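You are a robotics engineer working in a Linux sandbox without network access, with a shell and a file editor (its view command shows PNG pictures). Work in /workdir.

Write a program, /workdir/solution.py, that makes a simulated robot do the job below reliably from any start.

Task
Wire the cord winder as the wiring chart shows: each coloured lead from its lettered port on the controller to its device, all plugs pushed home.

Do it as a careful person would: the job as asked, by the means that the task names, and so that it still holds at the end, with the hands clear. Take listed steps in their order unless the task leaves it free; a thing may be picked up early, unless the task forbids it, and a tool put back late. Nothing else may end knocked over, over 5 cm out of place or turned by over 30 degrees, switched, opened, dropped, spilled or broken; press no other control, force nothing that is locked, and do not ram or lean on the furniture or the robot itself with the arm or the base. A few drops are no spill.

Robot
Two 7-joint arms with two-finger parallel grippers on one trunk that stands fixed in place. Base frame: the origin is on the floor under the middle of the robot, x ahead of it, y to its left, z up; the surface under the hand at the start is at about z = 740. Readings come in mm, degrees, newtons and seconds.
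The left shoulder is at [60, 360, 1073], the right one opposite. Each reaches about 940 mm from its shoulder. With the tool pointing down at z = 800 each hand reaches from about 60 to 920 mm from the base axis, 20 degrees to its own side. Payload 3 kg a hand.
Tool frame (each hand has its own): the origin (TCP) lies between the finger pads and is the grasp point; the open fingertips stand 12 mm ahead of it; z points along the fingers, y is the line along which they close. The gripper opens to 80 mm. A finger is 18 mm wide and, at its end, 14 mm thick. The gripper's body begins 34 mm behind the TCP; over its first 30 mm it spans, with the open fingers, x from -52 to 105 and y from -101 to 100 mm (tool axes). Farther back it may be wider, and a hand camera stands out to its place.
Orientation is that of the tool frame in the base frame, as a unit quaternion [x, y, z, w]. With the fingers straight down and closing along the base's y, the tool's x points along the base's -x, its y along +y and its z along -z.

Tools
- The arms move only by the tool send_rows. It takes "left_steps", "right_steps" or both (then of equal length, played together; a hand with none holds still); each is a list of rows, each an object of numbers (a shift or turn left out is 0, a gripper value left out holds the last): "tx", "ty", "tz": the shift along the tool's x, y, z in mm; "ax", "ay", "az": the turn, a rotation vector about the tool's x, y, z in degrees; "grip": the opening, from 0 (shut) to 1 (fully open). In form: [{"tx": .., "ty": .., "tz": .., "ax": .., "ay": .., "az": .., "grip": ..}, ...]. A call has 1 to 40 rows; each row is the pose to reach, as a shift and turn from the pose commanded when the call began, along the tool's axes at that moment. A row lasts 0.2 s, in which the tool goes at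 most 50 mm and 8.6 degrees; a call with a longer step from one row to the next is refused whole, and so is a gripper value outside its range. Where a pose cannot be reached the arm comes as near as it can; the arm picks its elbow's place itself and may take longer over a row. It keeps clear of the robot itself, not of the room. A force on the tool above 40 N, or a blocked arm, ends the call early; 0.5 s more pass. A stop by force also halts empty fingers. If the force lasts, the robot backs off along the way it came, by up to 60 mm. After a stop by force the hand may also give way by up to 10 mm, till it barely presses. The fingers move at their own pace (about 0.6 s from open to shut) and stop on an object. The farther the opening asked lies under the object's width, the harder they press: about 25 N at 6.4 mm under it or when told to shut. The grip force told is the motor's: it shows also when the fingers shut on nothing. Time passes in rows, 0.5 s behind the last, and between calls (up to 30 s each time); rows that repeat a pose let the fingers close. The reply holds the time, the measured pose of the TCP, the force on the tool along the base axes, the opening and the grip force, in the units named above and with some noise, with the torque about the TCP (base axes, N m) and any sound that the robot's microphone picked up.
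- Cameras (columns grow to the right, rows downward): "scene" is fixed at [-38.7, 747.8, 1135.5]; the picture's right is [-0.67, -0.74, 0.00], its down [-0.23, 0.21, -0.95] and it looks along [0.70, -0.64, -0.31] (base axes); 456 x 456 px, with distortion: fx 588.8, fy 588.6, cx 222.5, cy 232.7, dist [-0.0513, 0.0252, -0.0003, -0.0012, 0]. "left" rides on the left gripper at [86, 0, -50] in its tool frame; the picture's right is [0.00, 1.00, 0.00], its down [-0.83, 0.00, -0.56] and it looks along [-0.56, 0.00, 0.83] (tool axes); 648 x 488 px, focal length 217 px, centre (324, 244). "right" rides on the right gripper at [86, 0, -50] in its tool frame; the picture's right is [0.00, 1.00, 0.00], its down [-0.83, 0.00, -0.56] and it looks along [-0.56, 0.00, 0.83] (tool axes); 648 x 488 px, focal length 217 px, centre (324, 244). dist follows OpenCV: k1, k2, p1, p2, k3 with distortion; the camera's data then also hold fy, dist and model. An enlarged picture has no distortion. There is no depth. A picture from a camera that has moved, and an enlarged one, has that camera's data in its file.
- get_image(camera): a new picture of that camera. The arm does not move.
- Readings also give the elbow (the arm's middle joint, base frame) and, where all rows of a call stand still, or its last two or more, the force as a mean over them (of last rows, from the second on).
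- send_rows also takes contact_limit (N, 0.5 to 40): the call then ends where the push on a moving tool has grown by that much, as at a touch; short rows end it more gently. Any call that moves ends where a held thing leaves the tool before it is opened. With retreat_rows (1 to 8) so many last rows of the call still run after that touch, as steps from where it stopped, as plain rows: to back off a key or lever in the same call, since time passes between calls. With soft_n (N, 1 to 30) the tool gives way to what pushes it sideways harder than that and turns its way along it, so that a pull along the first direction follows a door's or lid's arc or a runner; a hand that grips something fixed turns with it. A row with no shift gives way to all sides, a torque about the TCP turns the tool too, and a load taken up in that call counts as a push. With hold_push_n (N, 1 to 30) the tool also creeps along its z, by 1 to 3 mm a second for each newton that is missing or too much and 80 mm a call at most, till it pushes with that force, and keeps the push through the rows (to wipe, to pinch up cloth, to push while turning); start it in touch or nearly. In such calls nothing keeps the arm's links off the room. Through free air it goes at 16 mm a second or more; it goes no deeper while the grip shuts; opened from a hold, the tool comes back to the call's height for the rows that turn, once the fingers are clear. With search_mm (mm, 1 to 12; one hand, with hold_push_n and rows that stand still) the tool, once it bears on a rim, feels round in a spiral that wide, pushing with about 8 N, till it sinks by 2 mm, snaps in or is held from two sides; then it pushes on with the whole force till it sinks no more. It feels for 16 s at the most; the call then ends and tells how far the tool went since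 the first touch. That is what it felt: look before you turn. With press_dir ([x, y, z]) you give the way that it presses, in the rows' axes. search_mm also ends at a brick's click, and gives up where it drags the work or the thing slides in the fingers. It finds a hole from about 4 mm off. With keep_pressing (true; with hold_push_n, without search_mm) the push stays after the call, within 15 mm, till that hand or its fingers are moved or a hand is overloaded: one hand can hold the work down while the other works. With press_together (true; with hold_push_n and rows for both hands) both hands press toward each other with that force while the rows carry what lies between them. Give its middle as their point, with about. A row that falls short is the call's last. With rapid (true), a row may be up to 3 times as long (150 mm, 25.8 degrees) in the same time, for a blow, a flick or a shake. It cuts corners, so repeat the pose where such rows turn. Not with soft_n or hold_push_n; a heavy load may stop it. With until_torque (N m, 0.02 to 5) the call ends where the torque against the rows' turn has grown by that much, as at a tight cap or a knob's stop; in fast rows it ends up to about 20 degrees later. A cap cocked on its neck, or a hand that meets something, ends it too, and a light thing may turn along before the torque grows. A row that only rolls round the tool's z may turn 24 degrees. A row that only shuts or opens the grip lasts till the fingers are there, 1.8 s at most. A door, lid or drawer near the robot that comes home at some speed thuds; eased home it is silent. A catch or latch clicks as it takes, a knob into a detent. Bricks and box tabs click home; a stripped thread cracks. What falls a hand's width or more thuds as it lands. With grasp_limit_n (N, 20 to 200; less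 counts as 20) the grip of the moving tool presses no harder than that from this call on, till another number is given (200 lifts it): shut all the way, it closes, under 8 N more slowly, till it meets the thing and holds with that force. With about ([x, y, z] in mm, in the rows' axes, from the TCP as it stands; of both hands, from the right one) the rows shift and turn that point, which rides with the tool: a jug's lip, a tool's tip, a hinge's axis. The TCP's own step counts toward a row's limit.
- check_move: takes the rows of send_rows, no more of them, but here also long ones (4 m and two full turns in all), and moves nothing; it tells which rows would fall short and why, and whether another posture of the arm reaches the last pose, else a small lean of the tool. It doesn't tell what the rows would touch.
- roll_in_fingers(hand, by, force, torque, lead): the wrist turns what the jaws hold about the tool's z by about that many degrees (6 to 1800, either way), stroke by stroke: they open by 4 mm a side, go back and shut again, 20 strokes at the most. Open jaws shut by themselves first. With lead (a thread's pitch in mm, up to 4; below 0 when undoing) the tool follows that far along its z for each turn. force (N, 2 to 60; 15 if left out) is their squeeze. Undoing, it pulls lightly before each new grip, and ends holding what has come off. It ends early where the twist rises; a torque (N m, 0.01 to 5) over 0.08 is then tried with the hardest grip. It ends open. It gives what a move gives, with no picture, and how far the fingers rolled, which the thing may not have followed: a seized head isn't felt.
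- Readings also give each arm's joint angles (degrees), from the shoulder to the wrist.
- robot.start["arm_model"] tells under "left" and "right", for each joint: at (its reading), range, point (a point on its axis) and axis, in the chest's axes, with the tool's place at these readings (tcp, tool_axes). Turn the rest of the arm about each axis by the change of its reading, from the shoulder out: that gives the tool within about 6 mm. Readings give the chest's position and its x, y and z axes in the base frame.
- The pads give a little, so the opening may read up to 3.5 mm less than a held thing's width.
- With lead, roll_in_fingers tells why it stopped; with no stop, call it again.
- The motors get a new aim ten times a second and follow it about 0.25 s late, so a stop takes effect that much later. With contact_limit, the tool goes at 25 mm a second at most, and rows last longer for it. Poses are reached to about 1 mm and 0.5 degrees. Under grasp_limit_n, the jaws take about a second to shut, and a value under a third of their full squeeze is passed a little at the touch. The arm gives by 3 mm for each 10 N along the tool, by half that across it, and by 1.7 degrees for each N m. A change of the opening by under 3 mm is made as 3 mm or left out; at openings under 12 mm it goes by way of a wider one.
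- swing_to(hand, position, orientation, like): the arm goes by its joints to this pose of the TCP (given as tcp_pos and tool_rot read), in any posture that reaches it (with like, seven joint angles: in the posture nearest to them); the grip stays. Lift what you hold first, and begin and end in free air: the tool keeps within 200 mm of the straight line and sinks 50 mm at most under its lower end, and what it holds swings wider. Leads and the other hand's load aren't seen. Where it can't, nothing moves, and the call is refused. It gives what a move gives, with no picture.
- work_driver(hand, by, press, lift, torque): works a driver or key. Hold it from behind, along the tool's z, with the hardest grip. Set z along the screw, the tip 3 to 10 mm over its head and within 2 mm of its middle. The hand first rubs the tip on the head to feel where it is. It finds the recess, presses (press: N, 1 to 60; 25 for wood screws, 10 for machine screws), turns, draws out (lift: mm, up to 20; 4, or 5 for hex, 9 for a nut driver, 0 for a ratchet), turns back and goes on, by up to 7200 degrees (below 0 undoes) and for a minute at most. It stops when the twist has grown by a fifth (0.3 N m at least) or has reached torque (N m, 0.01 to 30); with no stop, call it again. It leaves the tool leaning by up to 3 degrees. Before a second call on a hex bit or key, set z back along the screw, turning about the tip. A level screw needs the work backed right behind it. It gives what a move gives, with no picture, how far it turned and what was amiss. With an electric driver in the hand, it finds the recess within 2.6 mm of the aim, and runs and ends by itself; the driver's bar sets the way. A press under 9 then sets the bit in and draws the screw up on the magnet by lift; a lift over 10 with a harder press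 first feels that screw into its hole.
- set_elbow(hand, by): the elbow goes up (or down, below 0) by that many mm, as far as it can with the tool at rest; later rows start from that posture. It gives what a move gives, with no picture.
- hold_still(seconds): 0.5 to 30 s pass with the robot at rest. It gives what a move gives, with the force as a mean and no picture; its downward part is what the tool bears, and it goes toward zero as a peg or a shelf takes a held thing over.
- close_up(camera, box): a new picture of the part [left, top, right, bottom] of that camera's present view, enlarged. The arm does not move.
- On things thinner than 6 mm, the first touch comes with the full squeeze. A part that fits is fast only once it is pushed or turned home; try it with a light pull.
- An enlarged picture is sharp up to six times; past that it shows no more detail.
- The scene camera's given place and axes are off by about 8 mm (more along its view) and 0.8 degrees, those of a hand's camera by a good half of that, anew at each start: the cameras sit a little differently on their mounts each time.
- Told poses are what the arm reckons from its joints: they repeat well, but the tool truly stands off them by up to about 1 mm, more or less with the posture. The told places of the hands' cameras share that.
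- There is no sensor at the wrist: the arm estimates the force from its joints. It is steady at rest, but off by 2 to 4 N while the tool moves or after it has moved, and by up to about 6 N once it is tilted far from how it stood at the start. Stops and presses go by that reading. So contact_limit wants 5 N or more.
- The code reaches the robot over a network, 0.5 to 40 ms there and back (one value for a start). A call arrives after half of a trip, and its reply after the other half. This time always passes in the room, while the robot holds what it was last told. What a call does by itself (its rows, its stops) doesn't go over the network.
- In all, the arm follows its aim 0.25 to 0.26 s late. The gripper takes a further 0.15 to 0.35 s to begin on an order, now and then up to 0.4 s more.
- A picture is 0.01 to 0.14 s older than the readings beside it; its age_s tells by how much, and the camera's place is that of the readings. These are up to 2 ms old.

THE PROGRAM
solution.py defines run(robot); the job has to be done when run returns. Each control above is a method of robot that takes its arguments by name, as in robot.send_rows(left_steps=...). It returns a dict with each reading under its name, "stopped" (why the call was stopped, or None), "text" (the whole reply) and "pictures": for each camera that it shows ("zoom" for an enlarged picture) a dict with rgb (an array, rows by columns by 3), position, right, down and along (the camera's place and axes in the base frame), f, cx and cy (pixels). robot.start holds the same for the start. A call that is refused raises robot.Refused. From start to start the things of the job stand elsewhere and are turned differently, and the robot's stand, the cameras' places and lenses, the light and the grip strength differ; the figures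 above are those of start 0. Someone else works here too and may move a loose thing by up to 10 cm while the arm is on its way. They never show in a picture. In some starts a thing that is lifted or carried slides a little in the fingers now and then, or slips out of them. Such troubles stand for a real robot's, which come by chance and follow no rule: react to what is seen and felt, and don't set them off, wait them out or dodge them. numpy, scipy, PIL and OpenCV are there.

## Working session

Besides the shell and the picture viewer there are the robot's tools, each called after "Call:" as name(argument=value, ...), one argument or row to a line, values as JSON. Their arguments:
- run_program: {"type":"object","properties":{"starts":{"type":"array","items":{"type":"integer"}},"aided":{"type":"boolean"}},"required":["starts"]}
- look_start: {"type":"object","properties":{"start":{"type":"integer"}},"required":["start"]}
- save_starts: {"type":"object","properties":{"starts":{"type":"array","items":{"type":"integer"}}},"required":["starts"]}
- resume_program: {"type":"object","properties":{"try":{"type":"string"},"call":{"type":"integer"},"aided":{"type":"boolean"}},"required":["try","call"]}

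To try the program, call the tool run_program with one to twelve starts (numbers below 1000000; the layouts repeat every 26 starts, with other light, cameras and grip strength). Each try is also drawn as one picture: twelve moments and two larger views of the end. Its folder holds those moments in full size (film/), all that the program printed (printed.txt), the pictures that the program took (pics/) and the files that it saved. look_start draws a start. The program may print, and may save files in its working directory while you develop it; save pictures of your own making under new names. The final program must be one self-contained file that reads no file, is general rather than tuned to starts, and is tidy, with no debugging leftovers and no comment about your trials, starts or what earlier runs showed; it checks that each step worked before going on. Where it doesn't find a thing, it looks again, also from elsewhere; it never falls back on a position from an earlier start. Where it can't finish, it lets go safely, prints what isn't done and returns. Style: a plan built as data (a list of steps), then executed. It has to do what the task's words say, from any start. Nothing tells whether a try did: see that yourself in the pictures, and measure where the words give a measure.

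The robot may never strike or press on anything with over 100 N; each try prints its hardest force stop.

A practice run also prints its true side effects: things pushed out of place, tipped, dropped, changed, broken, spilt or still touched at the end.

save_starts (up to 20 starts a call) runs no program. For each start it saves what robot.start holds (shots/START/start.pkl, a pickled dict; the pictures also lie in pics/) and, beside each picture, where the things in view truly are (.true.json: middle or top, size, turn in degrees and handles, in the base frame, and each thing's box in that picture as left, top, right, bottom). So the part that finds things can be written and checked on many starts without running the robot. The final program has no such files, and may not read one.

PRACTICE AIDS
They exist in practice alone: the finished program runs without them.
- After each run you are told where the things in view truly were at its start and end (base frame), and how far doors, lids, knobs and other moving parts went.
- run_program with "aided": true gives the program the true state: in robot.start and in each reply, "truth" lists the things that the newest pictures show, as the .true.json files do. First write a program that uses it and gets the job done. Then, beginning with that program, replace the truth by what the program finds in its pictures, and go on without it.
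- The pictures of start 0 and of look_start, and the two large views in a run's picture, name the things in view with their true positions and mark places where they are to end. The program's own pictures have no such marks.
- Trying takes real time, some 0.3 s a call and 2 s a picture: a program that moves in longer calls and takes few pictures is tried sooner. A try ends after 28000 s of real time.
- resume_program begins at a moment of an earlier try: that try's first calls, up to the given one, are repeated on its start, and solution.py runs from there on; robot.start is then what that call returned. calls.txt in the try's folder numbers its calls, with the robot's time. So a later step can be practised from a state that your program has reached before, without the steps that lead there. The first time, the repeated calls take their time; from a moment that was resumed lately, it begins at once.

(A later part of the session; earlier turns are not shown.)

View /workdir/runs/004_start0/film.png

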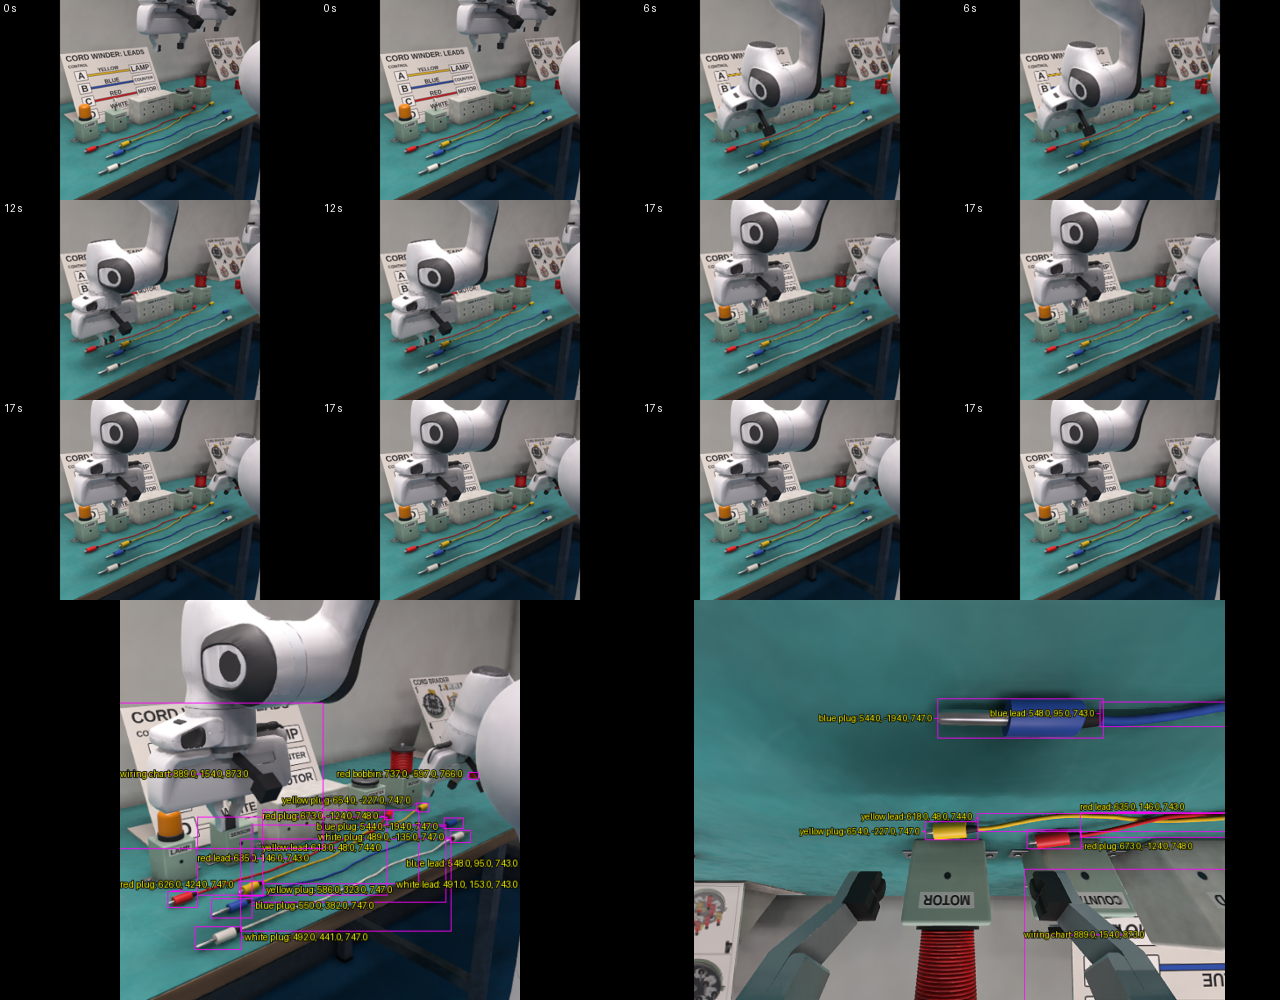

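```bash
cd /workdir; cat > dev/grid.py <<'E'
import sys,cv2,numpy as np
# usage: grid.py out cols [-r] [-s scale] files...
a=sys.argv[1:]; out=a.pop(0); cols=int(a.pop(0)); rot=False; sc=1
while a[0].startswith('-'):
    o=a.pop(0)
    if o=='-r': rot=True
    if o=='-s': sc=float(a.pop(0))
ims=[]
for f in a:
    im=cv2.imread(f)
    if rot and 'scene' not in f: im=im[::-1,::-1].copy()
    im=cv2.resize(im,None,fx=sc,fy=sc,interpolation=cv2.INTER_AREA if sc<1 else cv2.INTER_CUBIC)
    cv2.putText(im,f.split('/')[-1][:-4],(4,16),0,0.55,(0,255,255),1)
    ims.append(im)
H=max(i.shape[0] for i in ims); W=max(i.shape[1] for i in ims)
ims=[cv2.copyMakeBorder(i,0,H-i.shape[0],0,W-i.shape[1],0) for i in ims]
while len(ims)%cols: ims.append(ims[0]*0)
cv2.imwrite(out,np.vstack([np.hstack(ims[i:i+cols]) for i in range(0,len(ims),cols)]))
E
P=runs/004_start0/pics; python3 dev/grid.py dev/g.png 3 -r $P/003_left.png $P/006_left.png $P/007_zoom.png $P/010_zoom.png $P/012_left.png $P/013_zoom.png $P/016_left.png $P/018_left.png $P/019_zoom.png
```

```text
(no output)
```

View /workdir/dev/g.png

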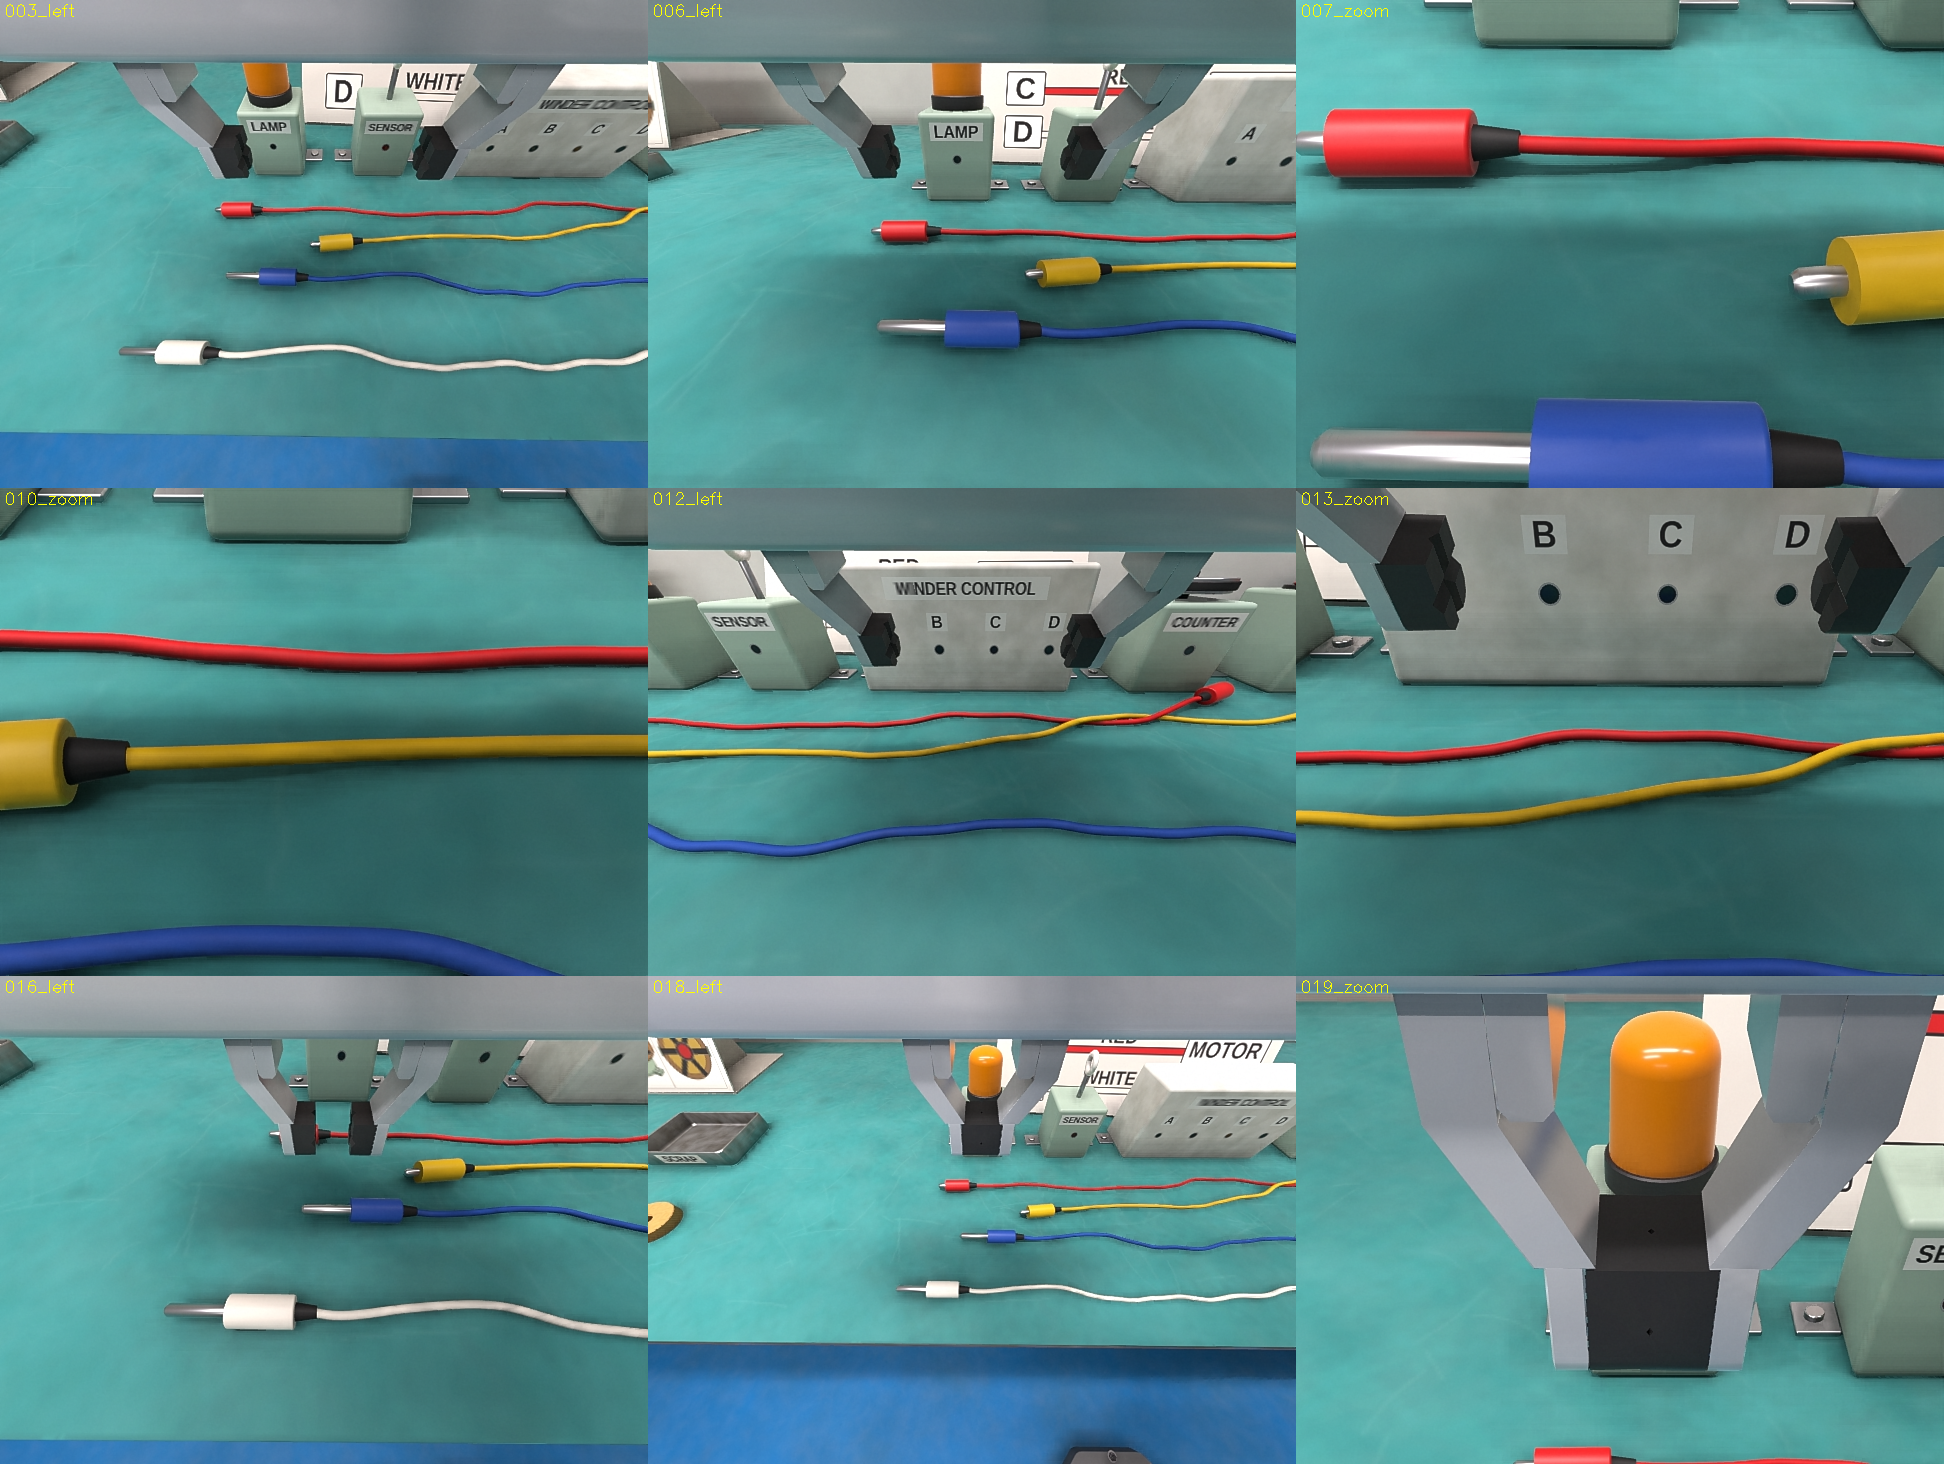

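```bash
cd /workdir; cat > dev/meas1.py <<'E'
import json,numpy as np
P='runs/004_start0/pics/'
def cam(n): return {k:np.array(v) for k,v in json.load(open(P+n+'.json')).items()}
def ray(n,u,v):
    c=cam(n); u=647-u; v=487-v
    d=c['along']+c['right']*(u+.5-c['cx'])/c['f']+c['down']*(v+.5-c['cy'])/c['f']; return c['position'],d/np.linalg.norm(d)
def tri(*o):
    A=np.zeros((3,3));b=np.zeros(3)
    for x in o:
        p,d=ray(*x);M=np.eye(3)-np.outer(d,d);A+=M;b+=M@p
    return np.linalg.solve(A,b).round(1)
def onx(x,*o):
    p,d=ray(*o); return (p+d*(x-p[0])/d[0]).round(1)
def onz(z,*o):
    p,d=ray(*o); return (p+d*(z-p[2])/d[2]).round(1)
print('lamp',tri(('003_left',273,146),('006_left',957-648,159),('016_left',341,1056-976)))
print('sensor',tri(('003_left',386,147),('012_left',755-648,649-488),('016_left',485,1057-976),('018_left',1074-648,1135-976)))
print('A',tri(('003_left',491,147),('006_left',1231-648,161),('016_left',617,1057-976),('018_left',1158-648,1135-976)))
print('B',tri(('003_left',534,148),('012_left',939-648,649-488),('018_left',1193-648,1135-976)))
print('C',tri(('003_left',578,148),('012_left',994-648,649-488),('018_left',1228-648,1135-976)))
print('D',tri(('003_left',621,149),('012_left',1048-648,649-488),('018_left',1263-648,1135-976)))
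X=696
for n,o in [('counter',('012_left',1189-648,650-488)),('ctl top',('012_left',1098-648,565-488)),('ctl botR',('012_left',1070-648,690-488)),('ctl botL',('012_left',868-648,690-488)),('lamp topL',('006_left',920-648,113)),('lamp topR',('006_left',993-648,113)),('lamp bot',('006_left',926-648,200)),('sensor topL',('012_left',700-648,602-488)),('sensor topR',('012_left',770-648,602-488)),('counter topL',('012_left',1160-648,603-488)),('counter topR',('012_left',1257-648,603-488))]: print(n,onx(X,*o))
print('lamp dome',onx(X+25,'018_left',986-648,1045-976),'sensor ring',onx(X+25,'018_left',1093-648,1050-976))
E
python3 dev/meas1.py; P=runs/004_start0/pics; python3 dev/grid.py dev/g.png 2 -r $P/021_right.png $P/025_right.png;  python3 -c "
import cv2
im=cv2.imread('runs/004_start0/pics/013_zoom.png')[::-1,::-1][10:160,480:630]
cv2.imwrite('dev/g2.png',cv2.resize(cv2.convertScaleAbs(im,alpha=3),None,fx=4,fy=4,interpolation=cv2.INTER_CUBIC))"
```

```text
lamp [690.5 383.6 776.4]
sensor [688.8 262.6 775.7]
A [686.9 152.5 776.3]
B [685.3 107.1 776.9]
C [684.2  62.1 777.4]
D [682.1  18.8 778. ]
counter [ 696.  -108.1  773.5]
ctl top [696.   -9.9 832.4]
ctl botR [696.  -15.  736.3]
ctl botL [696.  180.9 737. ]
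lamp topL [696.  411.4 810.8]
lamp topR [696.  354.8 810.8]
lamp bot [696.  415.8 738. ]
sensor topL [696.  290.2 811.2]
sensor topR [696.  235.9 811. ]
counter topL [696.  -65.4 808.9]
counter topR [ 696.  -140.   808.5]
lamp dome [721.  384.  861.5] sensor ring [721.  266.  856.7]
```

View /workdir/dev/g.png

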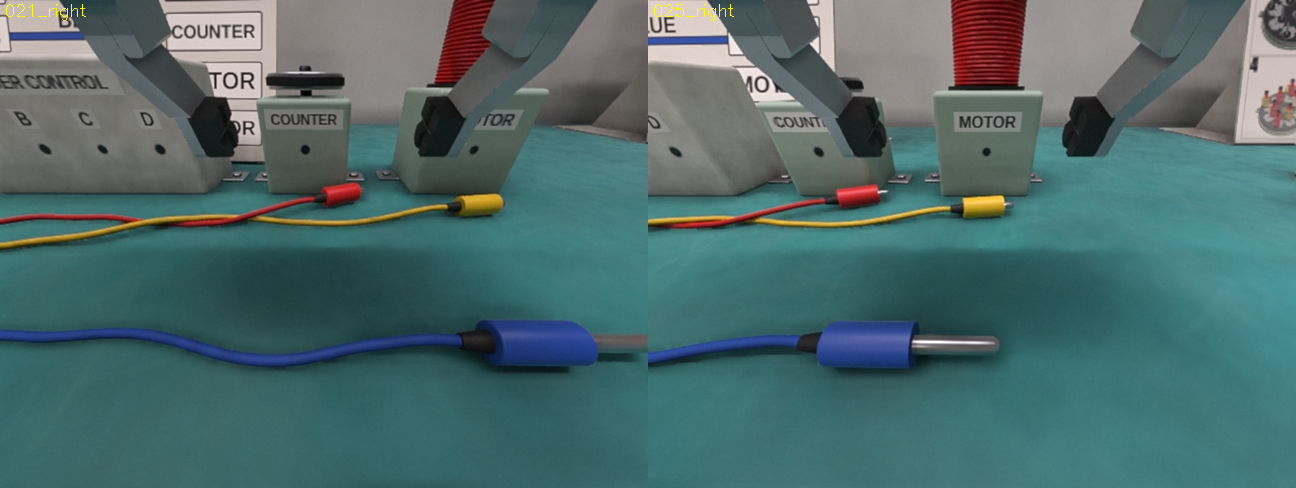

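View /workdir/dev/g2.png

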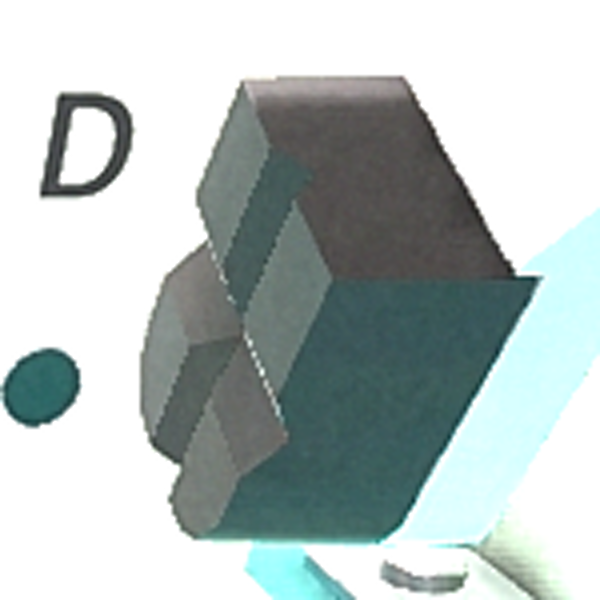

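```bash
cd /workdir; cat > dev/xlib.py <<'E'
import numpy as np, pickle, time, os
from scipy.spatial.transform import Rotation as Rot
np.set_printoptions(precision=2,suppress=True,linewidth=200)
DOWN=np.diag([-1.,1.,-1.])
def ori(yaw=0,tilt=0):
    return Rot.from_euler('z',yaw,degrees=True).as_matrix()@Rot.from_euler('y',-tilt,degrees=True).as_matrix()@DOWN
class B:
    def __init__(s,robot):
        s.r=robot; s.last=robot.start; s.log=[]
        if 'left_tcp_pos' not in s.last: s.last=robot.hold_still(seconds=0.5)
    def pose(s,h): return np.array(s.last[h+'_tcp_pos']),Rot.from_quat(s.last[h+'_tool_rot']).as_matrix()
    def show(s,h,tag):
        L=s.last
        print(tag,h,'t',L['time'],'pos',L[h+'_tcp_pos'],'F',L[h+'_ft_force'],'w',L[h+'_width'],'g',L[h+'_grip_force'],'stop',L['stopped'],{k:v for k,v in L.items() if not k.startswith(('left_','right_','chest','left j','right j')) and k not in('text','truth','pictures','time','stopped')})
    def move(s,h,p,R,grip=None,step=30,hold=1,**kw):
        p0,R0=s.pose(h); d=R0.T@(np.array(p,float)-p0); a=Rot.from_matrix(R0.T@R).as_rotvec(degrees=True)
        n=int(max(1,np.ceil(np.linalg.norm(d)/step),np.ceil(np.linalg.norm(a)/7)))
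        rows=[]
        for i in list(range(1,n+1))+[n]*hold:
            r=dict(zip(['tx','ty','tz','ax','ay','az'],map(float,np.r_[d,a]*i/n)))
            if grip is not None: r['grip']=grip
            rows.append(r)
        t=time.time()
        s.last=s.r.send_rows(**{h+'_steps':rows},**kw)
        p1,R1=s.pose(h)
        s.show(h,f'move {np.array(p)} err {p1-p} {Rot.from_matrix(R1@R.T).as_rotvec(degrees=True)} ({time.time()-t:.1f}s)')
        return s.last
    def grip(s,h,w,**kw):
        s.last=s.r.send_rows(**{h+'_steps':[{'grip':w/80}]},**kw); s.show(h,f'grip {w}')
    def still(s,h,t=0.5):
        s.last=s.r.hold_still(seconds=t); s.show(h,'still')
    def pic(s,cam,box=None,tag=''):
        r=s.r.get_image(camera=cam) if box is None else s.r.close_up(camera=cam,box=[int(x) for x in box])
        p=list(r['pictures'].values())[0]
        s.log.append(dict(tag=tag,cam=cam,box=box,pic=p,read={k:v for k,v in r.items() if k!='pictures'},last={k:v for k,v in s.last.items() if k!='pictures'}))
        s.truth=r.get('truth')
        return p
    def save(s): pickle.dump(s.log,open('log.pkl','wb'))
E
cat > dev/e2.py <<'E'
def run(robot):
    b=B(robot)
    print(robot.get_image(camera='left')['text'])
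    # side view of the left hand by the right camera
    b.move('left',[560,150,900],ori(),grip=0.2)
    b.move('right',[560,-80,930],ori(90,50))
    b.pic('right'); b.pic('right',[200,150,450,340])
    b.move('right',[520,-350,1000],ori())
    # fine positioning
    for i in range(4): b.move('left',[620,85,800],ori(0,0))
    for tilt in (0,10,20):
        b.move('left',[620,85,780],ori(0,tilt)); b.still('left')
        b.move('left',[684,85,780],ori(0,tilt),step=3,contact_limit=6); b.pic('scene')
        b.move('left',[620,85,780],ori(0,tilt))
    b.move('left',[560,560,860],ori(0,0))
    for tilt in (0,20,25,30,35):
        b.move('left',[620,560,800],ori(0,tilt)); b.still('left')
        b.move('left',[620,560,745],ori(0,tilt),step=3,contact_limit=6); b.still('left')
        b.move('left',[620,560,800],ori(0,tilt))
    b.move('right',[600,-225,800],ori(0,0),grip=0.2)
    for tilt in (0,10,20):
        b.move('right',[620,-225,780],ori(0,tilt)); b.still('right')
        b.move('right',[684,-225,780],ori(0,tilt),step=3,contact_limit=6); b.pic('scene')
        b.move('right',[620,-225,780],ori(0,tilt))
    b.save()
E
cat dev/xlib.py dev/e2.py > solution.py
```

```text
(no output)
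```

Call:
run_program(
  starts=[0],
  aided=true,
)

```text
start 0: the program ran to its end; ended at 100 s after 67 calls; force stops 0; side effects: none; picture: runs/005_start0/film.png
truly, at the start (base frame, mm): red lead middle [635.0, 146.0, 743.0]; red plug middle [626.0, 424.0, 747.0], turned 2.0 degrees; red plug middle [673.0, -124.0, 748.0], turned -144.0 degrees; blue lead middle [548.0, 95.0, 743.0]; blue plug middle [550.0, 382.0, 747.0], turned 1.0 degrees; blue plug middle [544.0, -194.0, 747.0], turned 1.0 degrees; yellow lead middle [618.0, 48.0, 744.0]; yellow plug middle [586.0, 323.0, 747.0], turned -174.0 degrees; yellow plug middle [654.0, -227.0, 747.0], turned 9.0 degrees; white lead middle [491.0, 153.0, 743.0]; white plug middle [492.0, 441.0, 747.0], turned 1.0 degrees; white plug middle [489.0, -135.0, 747.0], turned 175.0 degrees
truly, at the end (base frame, mm): red lead middle [635.0, 146.0, 743.0]; red plug middle [626.0, 424.0, 747.0], turned 2.0 degrees; red plug middle [673.0, -124.0, 748.0], turned -144.0 degrees; blue lead middle [548.0, 95.0, 743.0]; blue plug middle [550.0, 382.0, 747.0], turned 1.0 degrees; blue plug middle [544.0, -194.0, 747.0], turned 1.0 degrees; yellow lead middle [618.0, 48.0, 744.0]; yellow plug middle [586.0, 323.0, 747.0], turned -174.0 degrees; yellow plug middle [654.0, -227.0, 747.0], turned 9.0 degrees; white lead middle [491.0, 153.0, 743.0]; white plug middle [492.0, 441.0, 747.0], turned 1.0 degrees; white plug middle [489.0, -135.0, 747.0], turned 175.0 degrees; new cork brake disc middle [567.0, 780.0, 745.0], turned -90.0 degrees; scrap tray middle [717.0, 810.0, 752.0], turned -90.0 degrees; red bobbin middle [657.0, -529.0, 766.0], turned -90.0 degrees; red bobbin middle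 [577.0, -529.0, 766.0], turned -90.0 degrees
one {}
still right t 81.5 pos [620.2, -224.9, 780.6] F [-2.1, 0.1, 0.7] w 15.7 g 0.0 stop None {}
move [ 684 -225  780] err [-33.    0.5   0.7] [ 0.11 -0.23  0.34] (2.4s) right t 84.6 pos [651.0, -224.5, 780.7] F [-1.5, 2.0, -0.9] w 15.7 g 0.0 stop stopped in row 13 (right hand): the force on the tool changed by as much as was asked; the commanded pose now lies on the row's line, as far along as the tool got {'stopped in row 13 (right hand)': "the force on the tool changed by as much as was asked; the commanded pose now lies on the row's line, as far along as the tool got"}
move [ 620 -225  780] err [ 0.  -0.1 -0.6] [-0.23  0.34 -0.23] (0.9s) right t 85.7 pos [620.0, -225.1, 779.4] F [-0.4, -0.3, 0.9] w 15.7 g 0.0 stop None {}
move [ 620 -225  780] err [ 0.1  0.4 -0.2] [ 0.45 -0.33  0.15] (0.9s) right t 86.8 pos [620.1, -224.6, 779.8] F [0.1, 0.8, 0.1] w 15.7 g 0.1 stop None {}
still right t 87.8 pos [620.2, -225.0, 780.2] F [0.1, 0.9, 0.1] w 15.7 g 0.0 stop None {}
move [ 684 -225  780] err [-24.6  -0.5   0.6] [-0.02  0.02  0.23] (2.5s) right t 91.4 pos [659.4, -225.5, 780.6] F [-1.0, 0.5, 1.9] w 15.7 g 0.0 stop stopped in row 16 (right hand): the force on the tool changed by as much as was asked; the commanded pose now lies on the row's line, as far along as the tool got {'stopped in row 16 (right hand)': "the force on the tool changed by as much as was asked; the commanded pose now lies on the row's line, as far along as the tool got"}
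move [ 620 -225  780] err [-0.6  0.6 -0.4] [ 0.03  0.13 -0.34] (0.9s) right t 92.6 pos [619.4, -224.4, 779.6] F [-0.1, 1.2, -1.3] w 15.7 g 0.0 stop None {}
move [ 620 -225  780] err [1.  0.  0.3] [-0.13  0.08  0.09] (0.9s) right t 93.7 pos [621.0, -225.0, 780.3] F [-1.3, 1.6, -1.1] w 15.7 g 0.0 stop None {}
still right t 94.7 pos [621.0, -225.4, 780.2] F [-1.1, 1.6, -0.9] w 15.7 g 0.0 stop None {}
move [ 684 -225  780] err [-14.1   0.    0.5] [ 0.23 -0.39  0.04] (3.2s) right t 99.0 pos [669.9, -225.0, 780.5] F [-3.5, 2.3, 0.2] w 15.7 g 0.0 stop stopped in row 19 (right hand): the force on the tool changed by as much as was asked; the commanded pose now lies on the row's line, as far along as the tool got {'stopped in row 19 (right hand)': "the force on the tool changed by as much as was asked; the commanded pose now lies on the row's line, as far along as the tool got"}
move [ 620 -225  780] err [0.2 0.7 0.2] [-0.25 -0.04  0.07] (0.9s) right t 100.2 pos [620.2, -224.3, 780.2] F [-2.1, 1.5, -1.8] w 15.7 g 0.1 stop None {}
```

```bash
cd /workdir; R=runs/005_start0; head -22 $R/printed.txt | cut -c1-200; grep -E "^(move|still)" $R/printed.txt | cut -c1-170 | head -42; ls $R/pics | grep png | tr '\n' ' '; python3 dev/grid.py dev/g.png 2 -r $R/pics/*right.png $R/pics/*zoom.png
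```

```text
taken
move [560 150 900] err [ 0.4  0.  -0.3] [0.   0.11 0.  ] (1.3s) left t 2.2 pos [560.4, 150.0, 899.7] F [0.1, 0.5, 1.3] w 16.2 g 0.0 stop None {}
move [560 -80 930] err [0.3 0.5 0.2] [-0.24 -0.11  0.04] (2.4s) right t 5.9 pos [560.3, -79.5, 930.2] F [-1.0, 0.0, -1.5] w 80.1 g 0.0 stop None {}
move [ 520 -350 1000] err [-1.1 -0.4 -1.1] [ 0.34 -0.11 -0.11] (2.6s) right t 9.6 pos [518.9, -350.4, 998.9] F [-1.5, 0.7, 0.0] w 80.1 g 0.1 stop None {}
move [620  85 800] err [ 0.  -0.2  0.1] [0.   0.23 0.  ] (1.2s) left t 11.3 pos [620.0, 84.8, 800.1] F [0.0, -0.4, 0.9] w 16.2 g 0.0 stop None {}
move [620  85 800] err [0.  0.  0.4] [ 0.   -0.57  0.11] (1.0s) left t 12.3 pos [620.0, 85.0, 800.4] F [0.0, -0.6, 0.1] w 16.2 g 0.1 stop None {}
move [620  85 800] err [0.  0.  0.4] [0.   0.11 0.  ] (0.7s) left t 13.2 pos [620.0, 85.0, 800.4] F [0.2, -0.6, 0.4] w 16.2 g 0.0 stop None {}
move [620  85 800] err [ 0.   0.1 -0.8] [0.   0.11 0.11] (0.7s) left t 14.1 pos [620.0, 85.1, 799.2] F [0.4, -0.3, 1.0] w 16.2 g 0.1 stop None {}
move [620  85 780] err [0.  0.1 0.5] [ 0.    0.11 -0.46] (0.6s) left t 15.0 pos [620.0, 85.1, 780.5] F [-0.6, -0.5, 1.0] w 16.2 g 0.1 stop None {}
still left t 16.0 pos [620.0, 85.1, 780.0] F [-0.7, -0.7, 1.2] w 16.2 g 0.1 stop None {}
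move [684  85 780] err [-49.1   0.    0.1] [ 0.    0.   -0.46] (1.4s) left t 18.0 pos [634.9, 85.0, 780.1] F [-1.8, -0.7, 0.4] w 16.2 g 0.0 stop stopped in row 7 (left hand): the force on the tool cha
move [620  85 780] err [-0.3  0.3  0.2] [0.   0.   0.11] (0.7s) left t 18.9 pos [619.7, 85.3, 780.2] F [1.0, 0.4, -0.3] w 16.2 g 0.1 stop None {}
move [620  85 780] err [ 0.1 -0.6  0.2] [0.1  0.24 0.12] (0.9s) left t 20.0 pos [620.1, 84.4, 780.2] F [0.3, -0.7, -0.1] w 16.2 g 0.1 stop None {}
still left t 21.0 pos [620.1, 84.6, 780.1] F [0.1, -0.8, 0.1] w 16.2 g 0.1 stop None {}
move [684  85 780] err [-40.4  -0.1   0.1] [-0.24 -0.21  0.09] (1.8s) left t 23.6 pos [643.6, 84.9, 780.1] F [-1.6, 0.5, -0.3] w 16.2 g 0.1 stop stopped in row 10 (left hand): the force on the tool ch
move [620  85 780] err [ 0.2 -0.5  0.7] [0.11 0.13 0.01] (0.7s) left t 24.5 pos [620.2, 84.5, 780.7] F [0.7, -0.7, -0.1] w 16.2 g 0.1 stop None {}
move [620  85 780] err [ 0.4  0.4 -0.6] [ 0.21 -0.17  0.15] (0.8s) left t 25.6 pos [620.4, 85.4, 779.4] F [0.1, -0.2, -0.1] w 16.2 g 0.1 stop None {}
still left t 26.6 pos [620.5, 85.4, 779.6] F [0.1, 0.0, 0.0] w 16.2 g 0.1 stop None {}
move [684  85 780] err [-22.5   0.    0.7] [-0.3  -0.39 -0.29] (2.7s) left t 30.4 pos [661.5, 85.0, 780.7] F [-1.6, -0.5, 2.1] w 16.2 g 0.0 stop stopped in row 16 (left hand): the force on the tool ch
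move [620  85 780] err [ 0.3 -0.8 -1.1] [0.32 0.3  0.17] (0.9s) left t 31.5 pos [620.3, 84.2, 778.9] F [0.7, -0.4, -1.2] w 16.2 g 0.0 stop None {}
move [560 560 860] err [-0.5  1.1 -0.1] [-0.11  0.23 -0.11] (2.6s) left t 35.6 pos [559.5, 561.1, 859.9] F [0.4, -0.3, -0.5] w 16.2 g 0.0 stop None {}
move [620 560 800] err [ 0.  -0.2 -1. ] [ 0.    0.23 -0.11] (1.2s) left t 36.9 pos [620.0, 559.8, 799.0] F [-0.1, -1.1, -0.4] w 16.2 g 0.1 stop None {}
move [560 150 900] err [ 0.4  0.  -0.3] [0.   0.11 0.  ] (1.3s) left t 2.2 pos [560.4, 150.0, 899.7] F [0.1, 0.5, 1.3] w 16.2 g 0.0 stop None {}
move [560 -80 930] err [0.3 0.5 0.2] [-0.24 -0.11  0.04] (2.4s) right t 5.9 pos [560.3, -79.5, 930.2] F [-1.0, 0.0, -1.5] w 80.1 g 0.0 stop None {}
move [ 520 -350 1000] err [-1.1 -0.4 -1.1] [ 0.34 -0.11 -0.11] (2.6s) right t 9.6 pos [518.9, -350.4, 998.9] F [-1.5, 0.7, 0.0] w 80.1 g 0.1 stop None {}
move [620  85 800] err [ 0.  -0.2  0.1] [0.   0.23 0.  ] (1.2s) left t 11.3 pos [620.0, 84.8, 800.1] F [0.0, -0.4, 0.9] w 16.2 g 0.0 stop None {}
move [620  85 800] err [0.  0.  0.4] [ 0.   -0.57  0.11] (1.0s) left t 12.3 pos [620.0, 85.0, 800.4] F [0.0, -0.6, 0.1] w 16.2 g 0.1 stop None {}
move [620  85 800] err [0.  0.  0.4] [0.   0.11 0.  ] (0.7s) left t 13.2 pos [620.0, 85.0, 800.4] F [0.2, -0.6, 0.4] w 16.2 g 0.0 stop None {}
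move [620  85 800] err [ 0.   0.1 -0.8] [0.   0.11 0.11] (0.7s) left t 14.1 pos [620.0, 85.1, 799.2] F [0.4, -0.3, 1.0] w 16.2 g 0.1 stop None {}
move [620  85 780] err [0.  0.1 0.5] [ 0.    0.11 -0.46] (0.6s) left t 15.0 pos [620.0, 85.1, 780.5] F [-0.6, -0.5, 1.0] w 16.2 g 0.1 stop None {}
still left t 16.0 pos [620.0, 85.1, 780.0] F [-0.7, -0.7, 1.2] w 16.2 g 0.1 stop None {}
move [684  85 780] err [-49.1   0.    0.1] [ 0.    0.   -0.46] (1.4s) left t 18.0 pos [634.9, 85.0, 780.1] F [-1.8, -0.7, 0.4] w 16.2 g 0.0 stop stopped in row 7 (left ha
move [620  85 780] err [-0.3  0.3  0.2] [0.   0.   0.11] (0.7s) left t 18.9 pos [619.7, 85.3, 780.2] F [1.0, 0.4, -0.3] w 16.2 g 0.1 stop None {}
move [620  85 780] err [ 0.1 -0.6  0.2] [0.1  0.24 0.12] (0.9s) left t 20.0 pos [620.1, 84.4, 780.2] F [0.3, -0.7, -0.1] w 16.2 g 0.1 stop None {}
still left t 21.0 pos [620.1, 84.6, 780.1] F [0.1, -0.8, 0.1] w 16.2 g 0.1 stop None {}
move [684  85 780] err [-40.4  -0.1   0.1] [-0.24 -0.21  0.09] (1.8s) left t 23.6 pos [643.6, 84.9, 780.1] F [-1.6, 0.5, -0.3] w 16.2 g 0.1 stop stopped in row 10 (left h
move [620  85 780] err [ 0.2 -0.5  0.7] [0.11 0.13 0.01] (0.7s) left t 24.5 pos [620.2, 84.5, 780.7] F [0.7, -0.7, -0.1] w 16.2 g 0.1 stop None {}
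move [620  85 780] err [ 0.4  0.4 -0.6] [ 0.21 -0.17  0.15] (0.8s) left t 25.6 pos [620.4, 85.4, 779.4] F [0.1, -0.2, -0.1] w 16.2 g 0.1 stop None {}
still left t 26.6 pos [620.5, 85.4, 779.6] F [0.1, 0.0, 0.0] w 16.2 g 0.1 stop None {}
move [684  85 780] err [-22.5   0.    0.7] [-0.3  -0.39 -0.29] (2.7s) left t 30.4 pos [661.5, 85.0, 780.7] F [-1.6, -0.5, 2.1] w 16.2 g 0.0 stop stopped in row 16 (left h
move [620  85 780] err [ 0.3 -0.8 -1.1] [0.32 0.3  0.17] (0.9s) left t 31.5 pos [620.3, 84.2, 778.9] F [0.7, -0.4, -1.2] w 16.2 g 0.0 stop None {}
move [560 560 860] err [-0.5  1.1 -0.1] [-0.11  0.23 -0.11] (2.6s) left t 35.6 pos [559.5, 561.1, 859.9] F [0.4, -0.3, -0.5] w 16.2 g 0.0 stop None {}
move [620 560 800] err [ 0.  -0.2 -1. ] [ 0.    0.23 -0.11] (1.2s) left t 36.9 pos [620.0, 559.8, 799.0] F [-0.1, -1.1, -0.4] w 16.2 g 0.1 stop None {}
still left t 37.9 pos [620.0, 560.1, 799.4] F [-0.2, -1.2, -0.5] w 16.2 g 0.0 stop None {}
move [620 560 745] err [ 0.6 -0.2  7.4] [ 0.   -0.23  0.23] (2.9s) left t 42.1 pos [620.6, 559.8, 752.4] F [0.5, -0.6, 1.5] w 16.2 g 0.0 stop stopped in row 18 (left hand
still left t 43.1 pos [620.7, 559.9, 752.4] F [0.4, -0.5, 1.4] w 16.2 g 0.0 stop None {}
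move [620 560 800] err [0.1 0.1 0.1] [ 0.   -0.23  0.23] (0.8s) left t 44.3 pos [620.1, 560.1, 800.1] F [-0.1, 0.0, 0.3] w 16.2 g 0.0 stop None {}
move [620 560 800] err [-0.1 -0.4  0.1] [ 0.13  0.19 -0.09] (0.9s) left t 45.6 pos [619.9, 559.6, 800.1] F [-0.2, -0.4, -0.7] w 16.2 g 0.1 stop None {}
still left t 46.6 pos [619.9, 559.6, 800.1] F [0.1, -0.3, -0.7] w 16.2 g 0.1 stop None {}
move [620 560 745] err [ 0.1 -0.5  9.9] [-0.32 -0.04 -0.17] (3.0s) left t 50.6 pos [620.1, 559.5, 754.9] F [0.1, -0.8, 1.2] w 16.2 g 0.0 stop stopped in row 17 (left hand
still left t 51.6 pos [620.1, 559.6, 754.9] F [0.0, -0.7, 0.9] w 16.2 g 0.0 stop None {}
move [620 560 800] err [0.3 0.2 0.1] [0.23 0.19 0.04] (0.8s) left t 52.7 pos [620.3, 560.2, 800.1] F [-0.1, -1.0, -0.9] w 16.2 g 0.0 stop None {}
move [620 560 800] err [-0.2 -0.1 -0.1] [-0.14 -0.29  0.09] (0.7s) left t 53.6 pos [619.8, 559.9, 799.9] F [-0.1, -1.1, -0.2] w 16.2 g 0.0 stop None {}
still left t 54.6 pos [619.9, 559.8, 799.8] F [-0.1, -1.4, -0.1] w 16.2 g 0.1 stop None {}
move [620 560 745] err [-0.8 -0.3  9.9] [0.22 0.04 0.05] (3.0s) left t 58.7 pos [619.2, 559.7, 754.9] F [-0.5, 0.3, 0.9] w 16.2 g 0.0 stop stopped in row 18 (left hand): 
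still left t 59.7 pos [619.4, 559.8, 754.9] F [-0.3, 0.0, 0.9] w 16.2 g 0.0 stop None {}
move [620 560 800] err [-0.1  0.2 -0.2] [0.22 0.04 0.05] (0.8s) left t 60.8 pos [619.9, 560.2, 799.8] F [-0.1, -0.7, -0.6] w 16.2 g 0.1 stop None {}
move [620 560 800] err [0.2 0.2 0.2] [-0.39 -0.27  0.13] (0.7s) left t 61.8 pos [620.2, 560.2, 800.2] F [-0.6, 0.6, -0.3] w 16.2 g 0.1 stop None {}
still left t 62.8 pos [620.3, 560.3, 800.3] F [-0.7, 0.5, -0.4] w 16.2 g 0.0 stop None {}
move [620 560 745] err [ 0.3 -0.2 10.1] [-0.14  0.2   0.08] (2.8s) left t 66.8 pos [620.3, 559.8, 755.1] F [-1.2, -0.1, 0.9] w 16.2 g 0.0 stop stopped in row 18 (left han
still left t 67.8 pos [620.3, 560.0, 755.1] F [-1.1, -0.1, 0.8] w 16.2 g 0.1 stop None {}
move [620 560 800] err [-0.5  0.3  0.3] [ 0.14 -0.13 -0.08] (0.8s) left t 68.9 pos [619.5, 560.3, 800.3] F [-0.1, -0.4, -0.1] w 16.2 g 0.0 stop None {}
move [620 560 800] err [-0.1 -0.6 -0.3] [ 0.03  0.31 -0.11] (0.7s) left t 69.8 pos [619.9, 559.4, 799.7] F [-0.7, -0.3, 0.4] w 16.2 g 0.1 stop None {}
still left t 70.8 pos [620.0, 559.3, 800.0] F [-0.5, -0.2, 0.3] w 16.2 g 0.0 stop None {}
000_left.png 000_right.png 000_scene.png 001_left.png 005_right.png 006_zoom.png 017_scene.png 023_scene.png 029_scene.png 068_scene.png 074_scene.png 080_scene.png 
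```

View /workdir/dev/g.png

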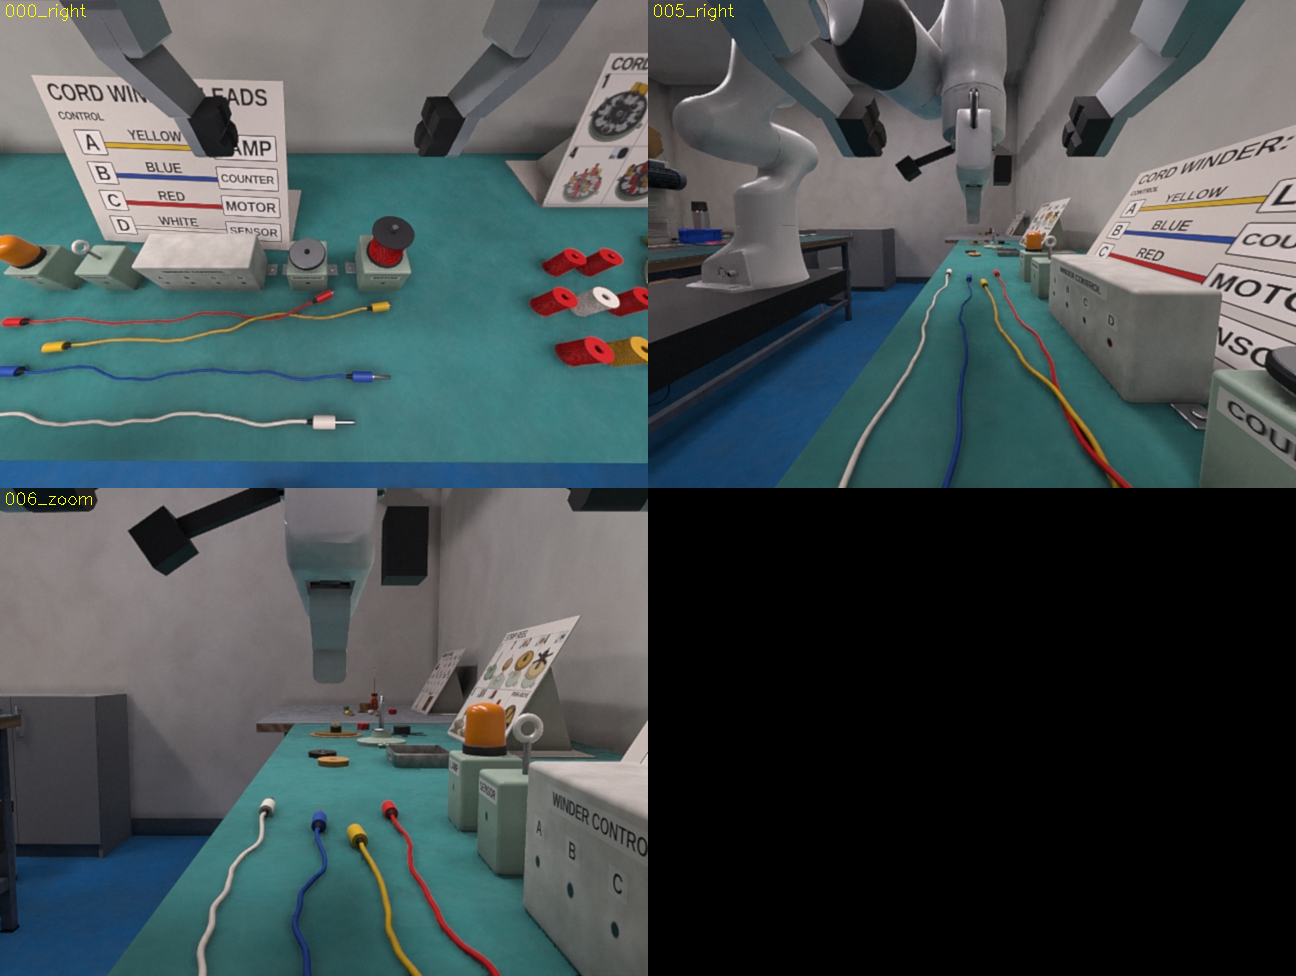

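```bash
cd /workdir; R=runs/005_start0; grep -E "745\] err" $R/printed.txt | cut -c1-130; cat > dev/ml.py <<'E'
import json,numpy as np
np.set_printoptions(precision=2,suppress=True,linewidth=200)
def cam(n): return {k:np.array(v) for k,v in json.load(open(n+'.json')).items()}
def ray(n,u,v):
    c=cam(n); u=647-u; v=487-v
    d=c['along']+c['right']*(u+.5-c['cx'])/c['f']+c['down']*(v+.5-c['cy'])/c['f']; return c['position'],d/np.linalg.norm(d)
def on(ax,x,*o):
    p,d=ray(*o); return (p+d*(x-p[ax])/d[ax]).round(1)
E
python3 - <<'E'
import sys; sys.path.insert(0,'dev')
from ml import *
n='runs/005_start0/pics/006_zoom'
tip=on(1,150-8-8,n,329,683-488); print(tip)
for nm,y,u,v in [('cam low',135,167,576),('cam left',135,128,530),('cam right',135,198,552),('cam top',135,160,505),('box lo in',129,382,577),('box lo out',129,428,577),('box hi out',129,428,506),('hand lo L',60,305,584),('hand lo R',60,357,584)]:
    p=on(1,y,n,u,v-488); print(nm,'x',-(p[0]-tip[0]),'z',12-(p[2]-tip[2]))
E
```

```text
move [620 560 745] err [ 0.6 -0.2  7.4] [ 0.   -0.23  0.23] (2.9s) left t 42.1 pos [620.6, 559.8, 752.4] F [0.5, -0.6, 1.5] w 16.2
move [620 560 745] err [ 0.1 -0.5  9.9] [-0.32 -0.04 -0.17] (3.0s) left t 50.6 pos [620.1, 559.5, 754.9] F [0.1, -0.8, 1.2] w 16.2
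move [620 560 745] err [-0.8 -0.3  9.9] [0.22 0.04 0.05] (3.0s) left t 58.7 pos [619.2, 559.7, 754.9] F [-0.5, 0.3, 0.9] w 16.2 g 
move [620 560 745] err [ 0.3 -0.2 10.1] [-0.14  0.2   0.08] (2.8s) left t 66.8 pos [620.3, 559.8, 755.1] F [-1.2, -0.1, 0.9] w 16.
move [620 560 745] err [ 0.7  0.3 10.4] [ 0.03 -0.28 -0.11] (2.7s) left t 74.9 pos [620.7, 560.3, 755.4] F [-1.2, -0.6, 1.0] w 16.
[563.1 134.  892.1]
cam low x 87.70000000000005 z -45.69999999999993
cam left x 107.90000000000003 z -69.89999999999998
cam right x 70.60000000000002 z -58.299999999999955
cam top x 90.30000000000001 z -82.79999999999995
box lo in x -28.100000000000023 z -44.0
box lo out x -52.5 z -44.0
box hi out x -51.89999999999998 z -80.39999999999998
hand lo L x 10.200000000000045 z -29.399999999999977
hand lo R x -11.199999999999932 z -29.299999999999955
```

```bash
cd /workdir; cat > dev/e3.py <<'E'
def run(robot):
    b=B(robot)
    b.move('left',[492.3,426,830],ori(91,30),grip=32/80)
    b.move('left',[492.3,426,770],ori(91,30)); b.pic('left')
    b.move('left',[492.3,426,755.9],ori(91,30),step=5); b.pic('left')
    b.grip('left',0)
    b.pic('left'); b.pic('left',[244,230,404,350])
    b.move('left',[492.3,426,810],ori(91,30)); b.pic('left')
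    b.move('left',[580,263,810],ori(0,30),step=15); b.still('left')
    b.pic('left'); b.pic('left',[244,230,404,350]); b.pic('scene')
    print([t for t in b.truth if t['name']=='white plug'])
    # end pinch
    R=ori(9,30)
    p=np.array([654.,-227,747.5])
    tcp=p-R[:,2]*(12+4.2)
    b.move('right',tcp+[-15,0,60],R,grip=42/80)
    b.move('right',tcp+[-5,0,12],R); b.pic('right')
    b.move('right',tcp,R,step=4); b.still('right'); b.pic('right',[224,230,424,380])
    b.grip('right',0,grasp_limit_n=20); b.pic('right',[224,230,424,380])
    b.move('right',tcp+[-15,0,40],R,step=10); b.pic('right',[224,230,424,380])
    b.move('right',tcp+[-70,-30,40],R,step=10); b.pic('right')
    b.move('right',tcp+[-70,-30,1],R,step=8)
    b.grip('right',42)
    b.move('right',tcp+[-70,-30,80],R); b.pic('right')
    b.save()
E
cat dev/xlib.py dev/e3.py > solution.py
```

```text
(no output)
```

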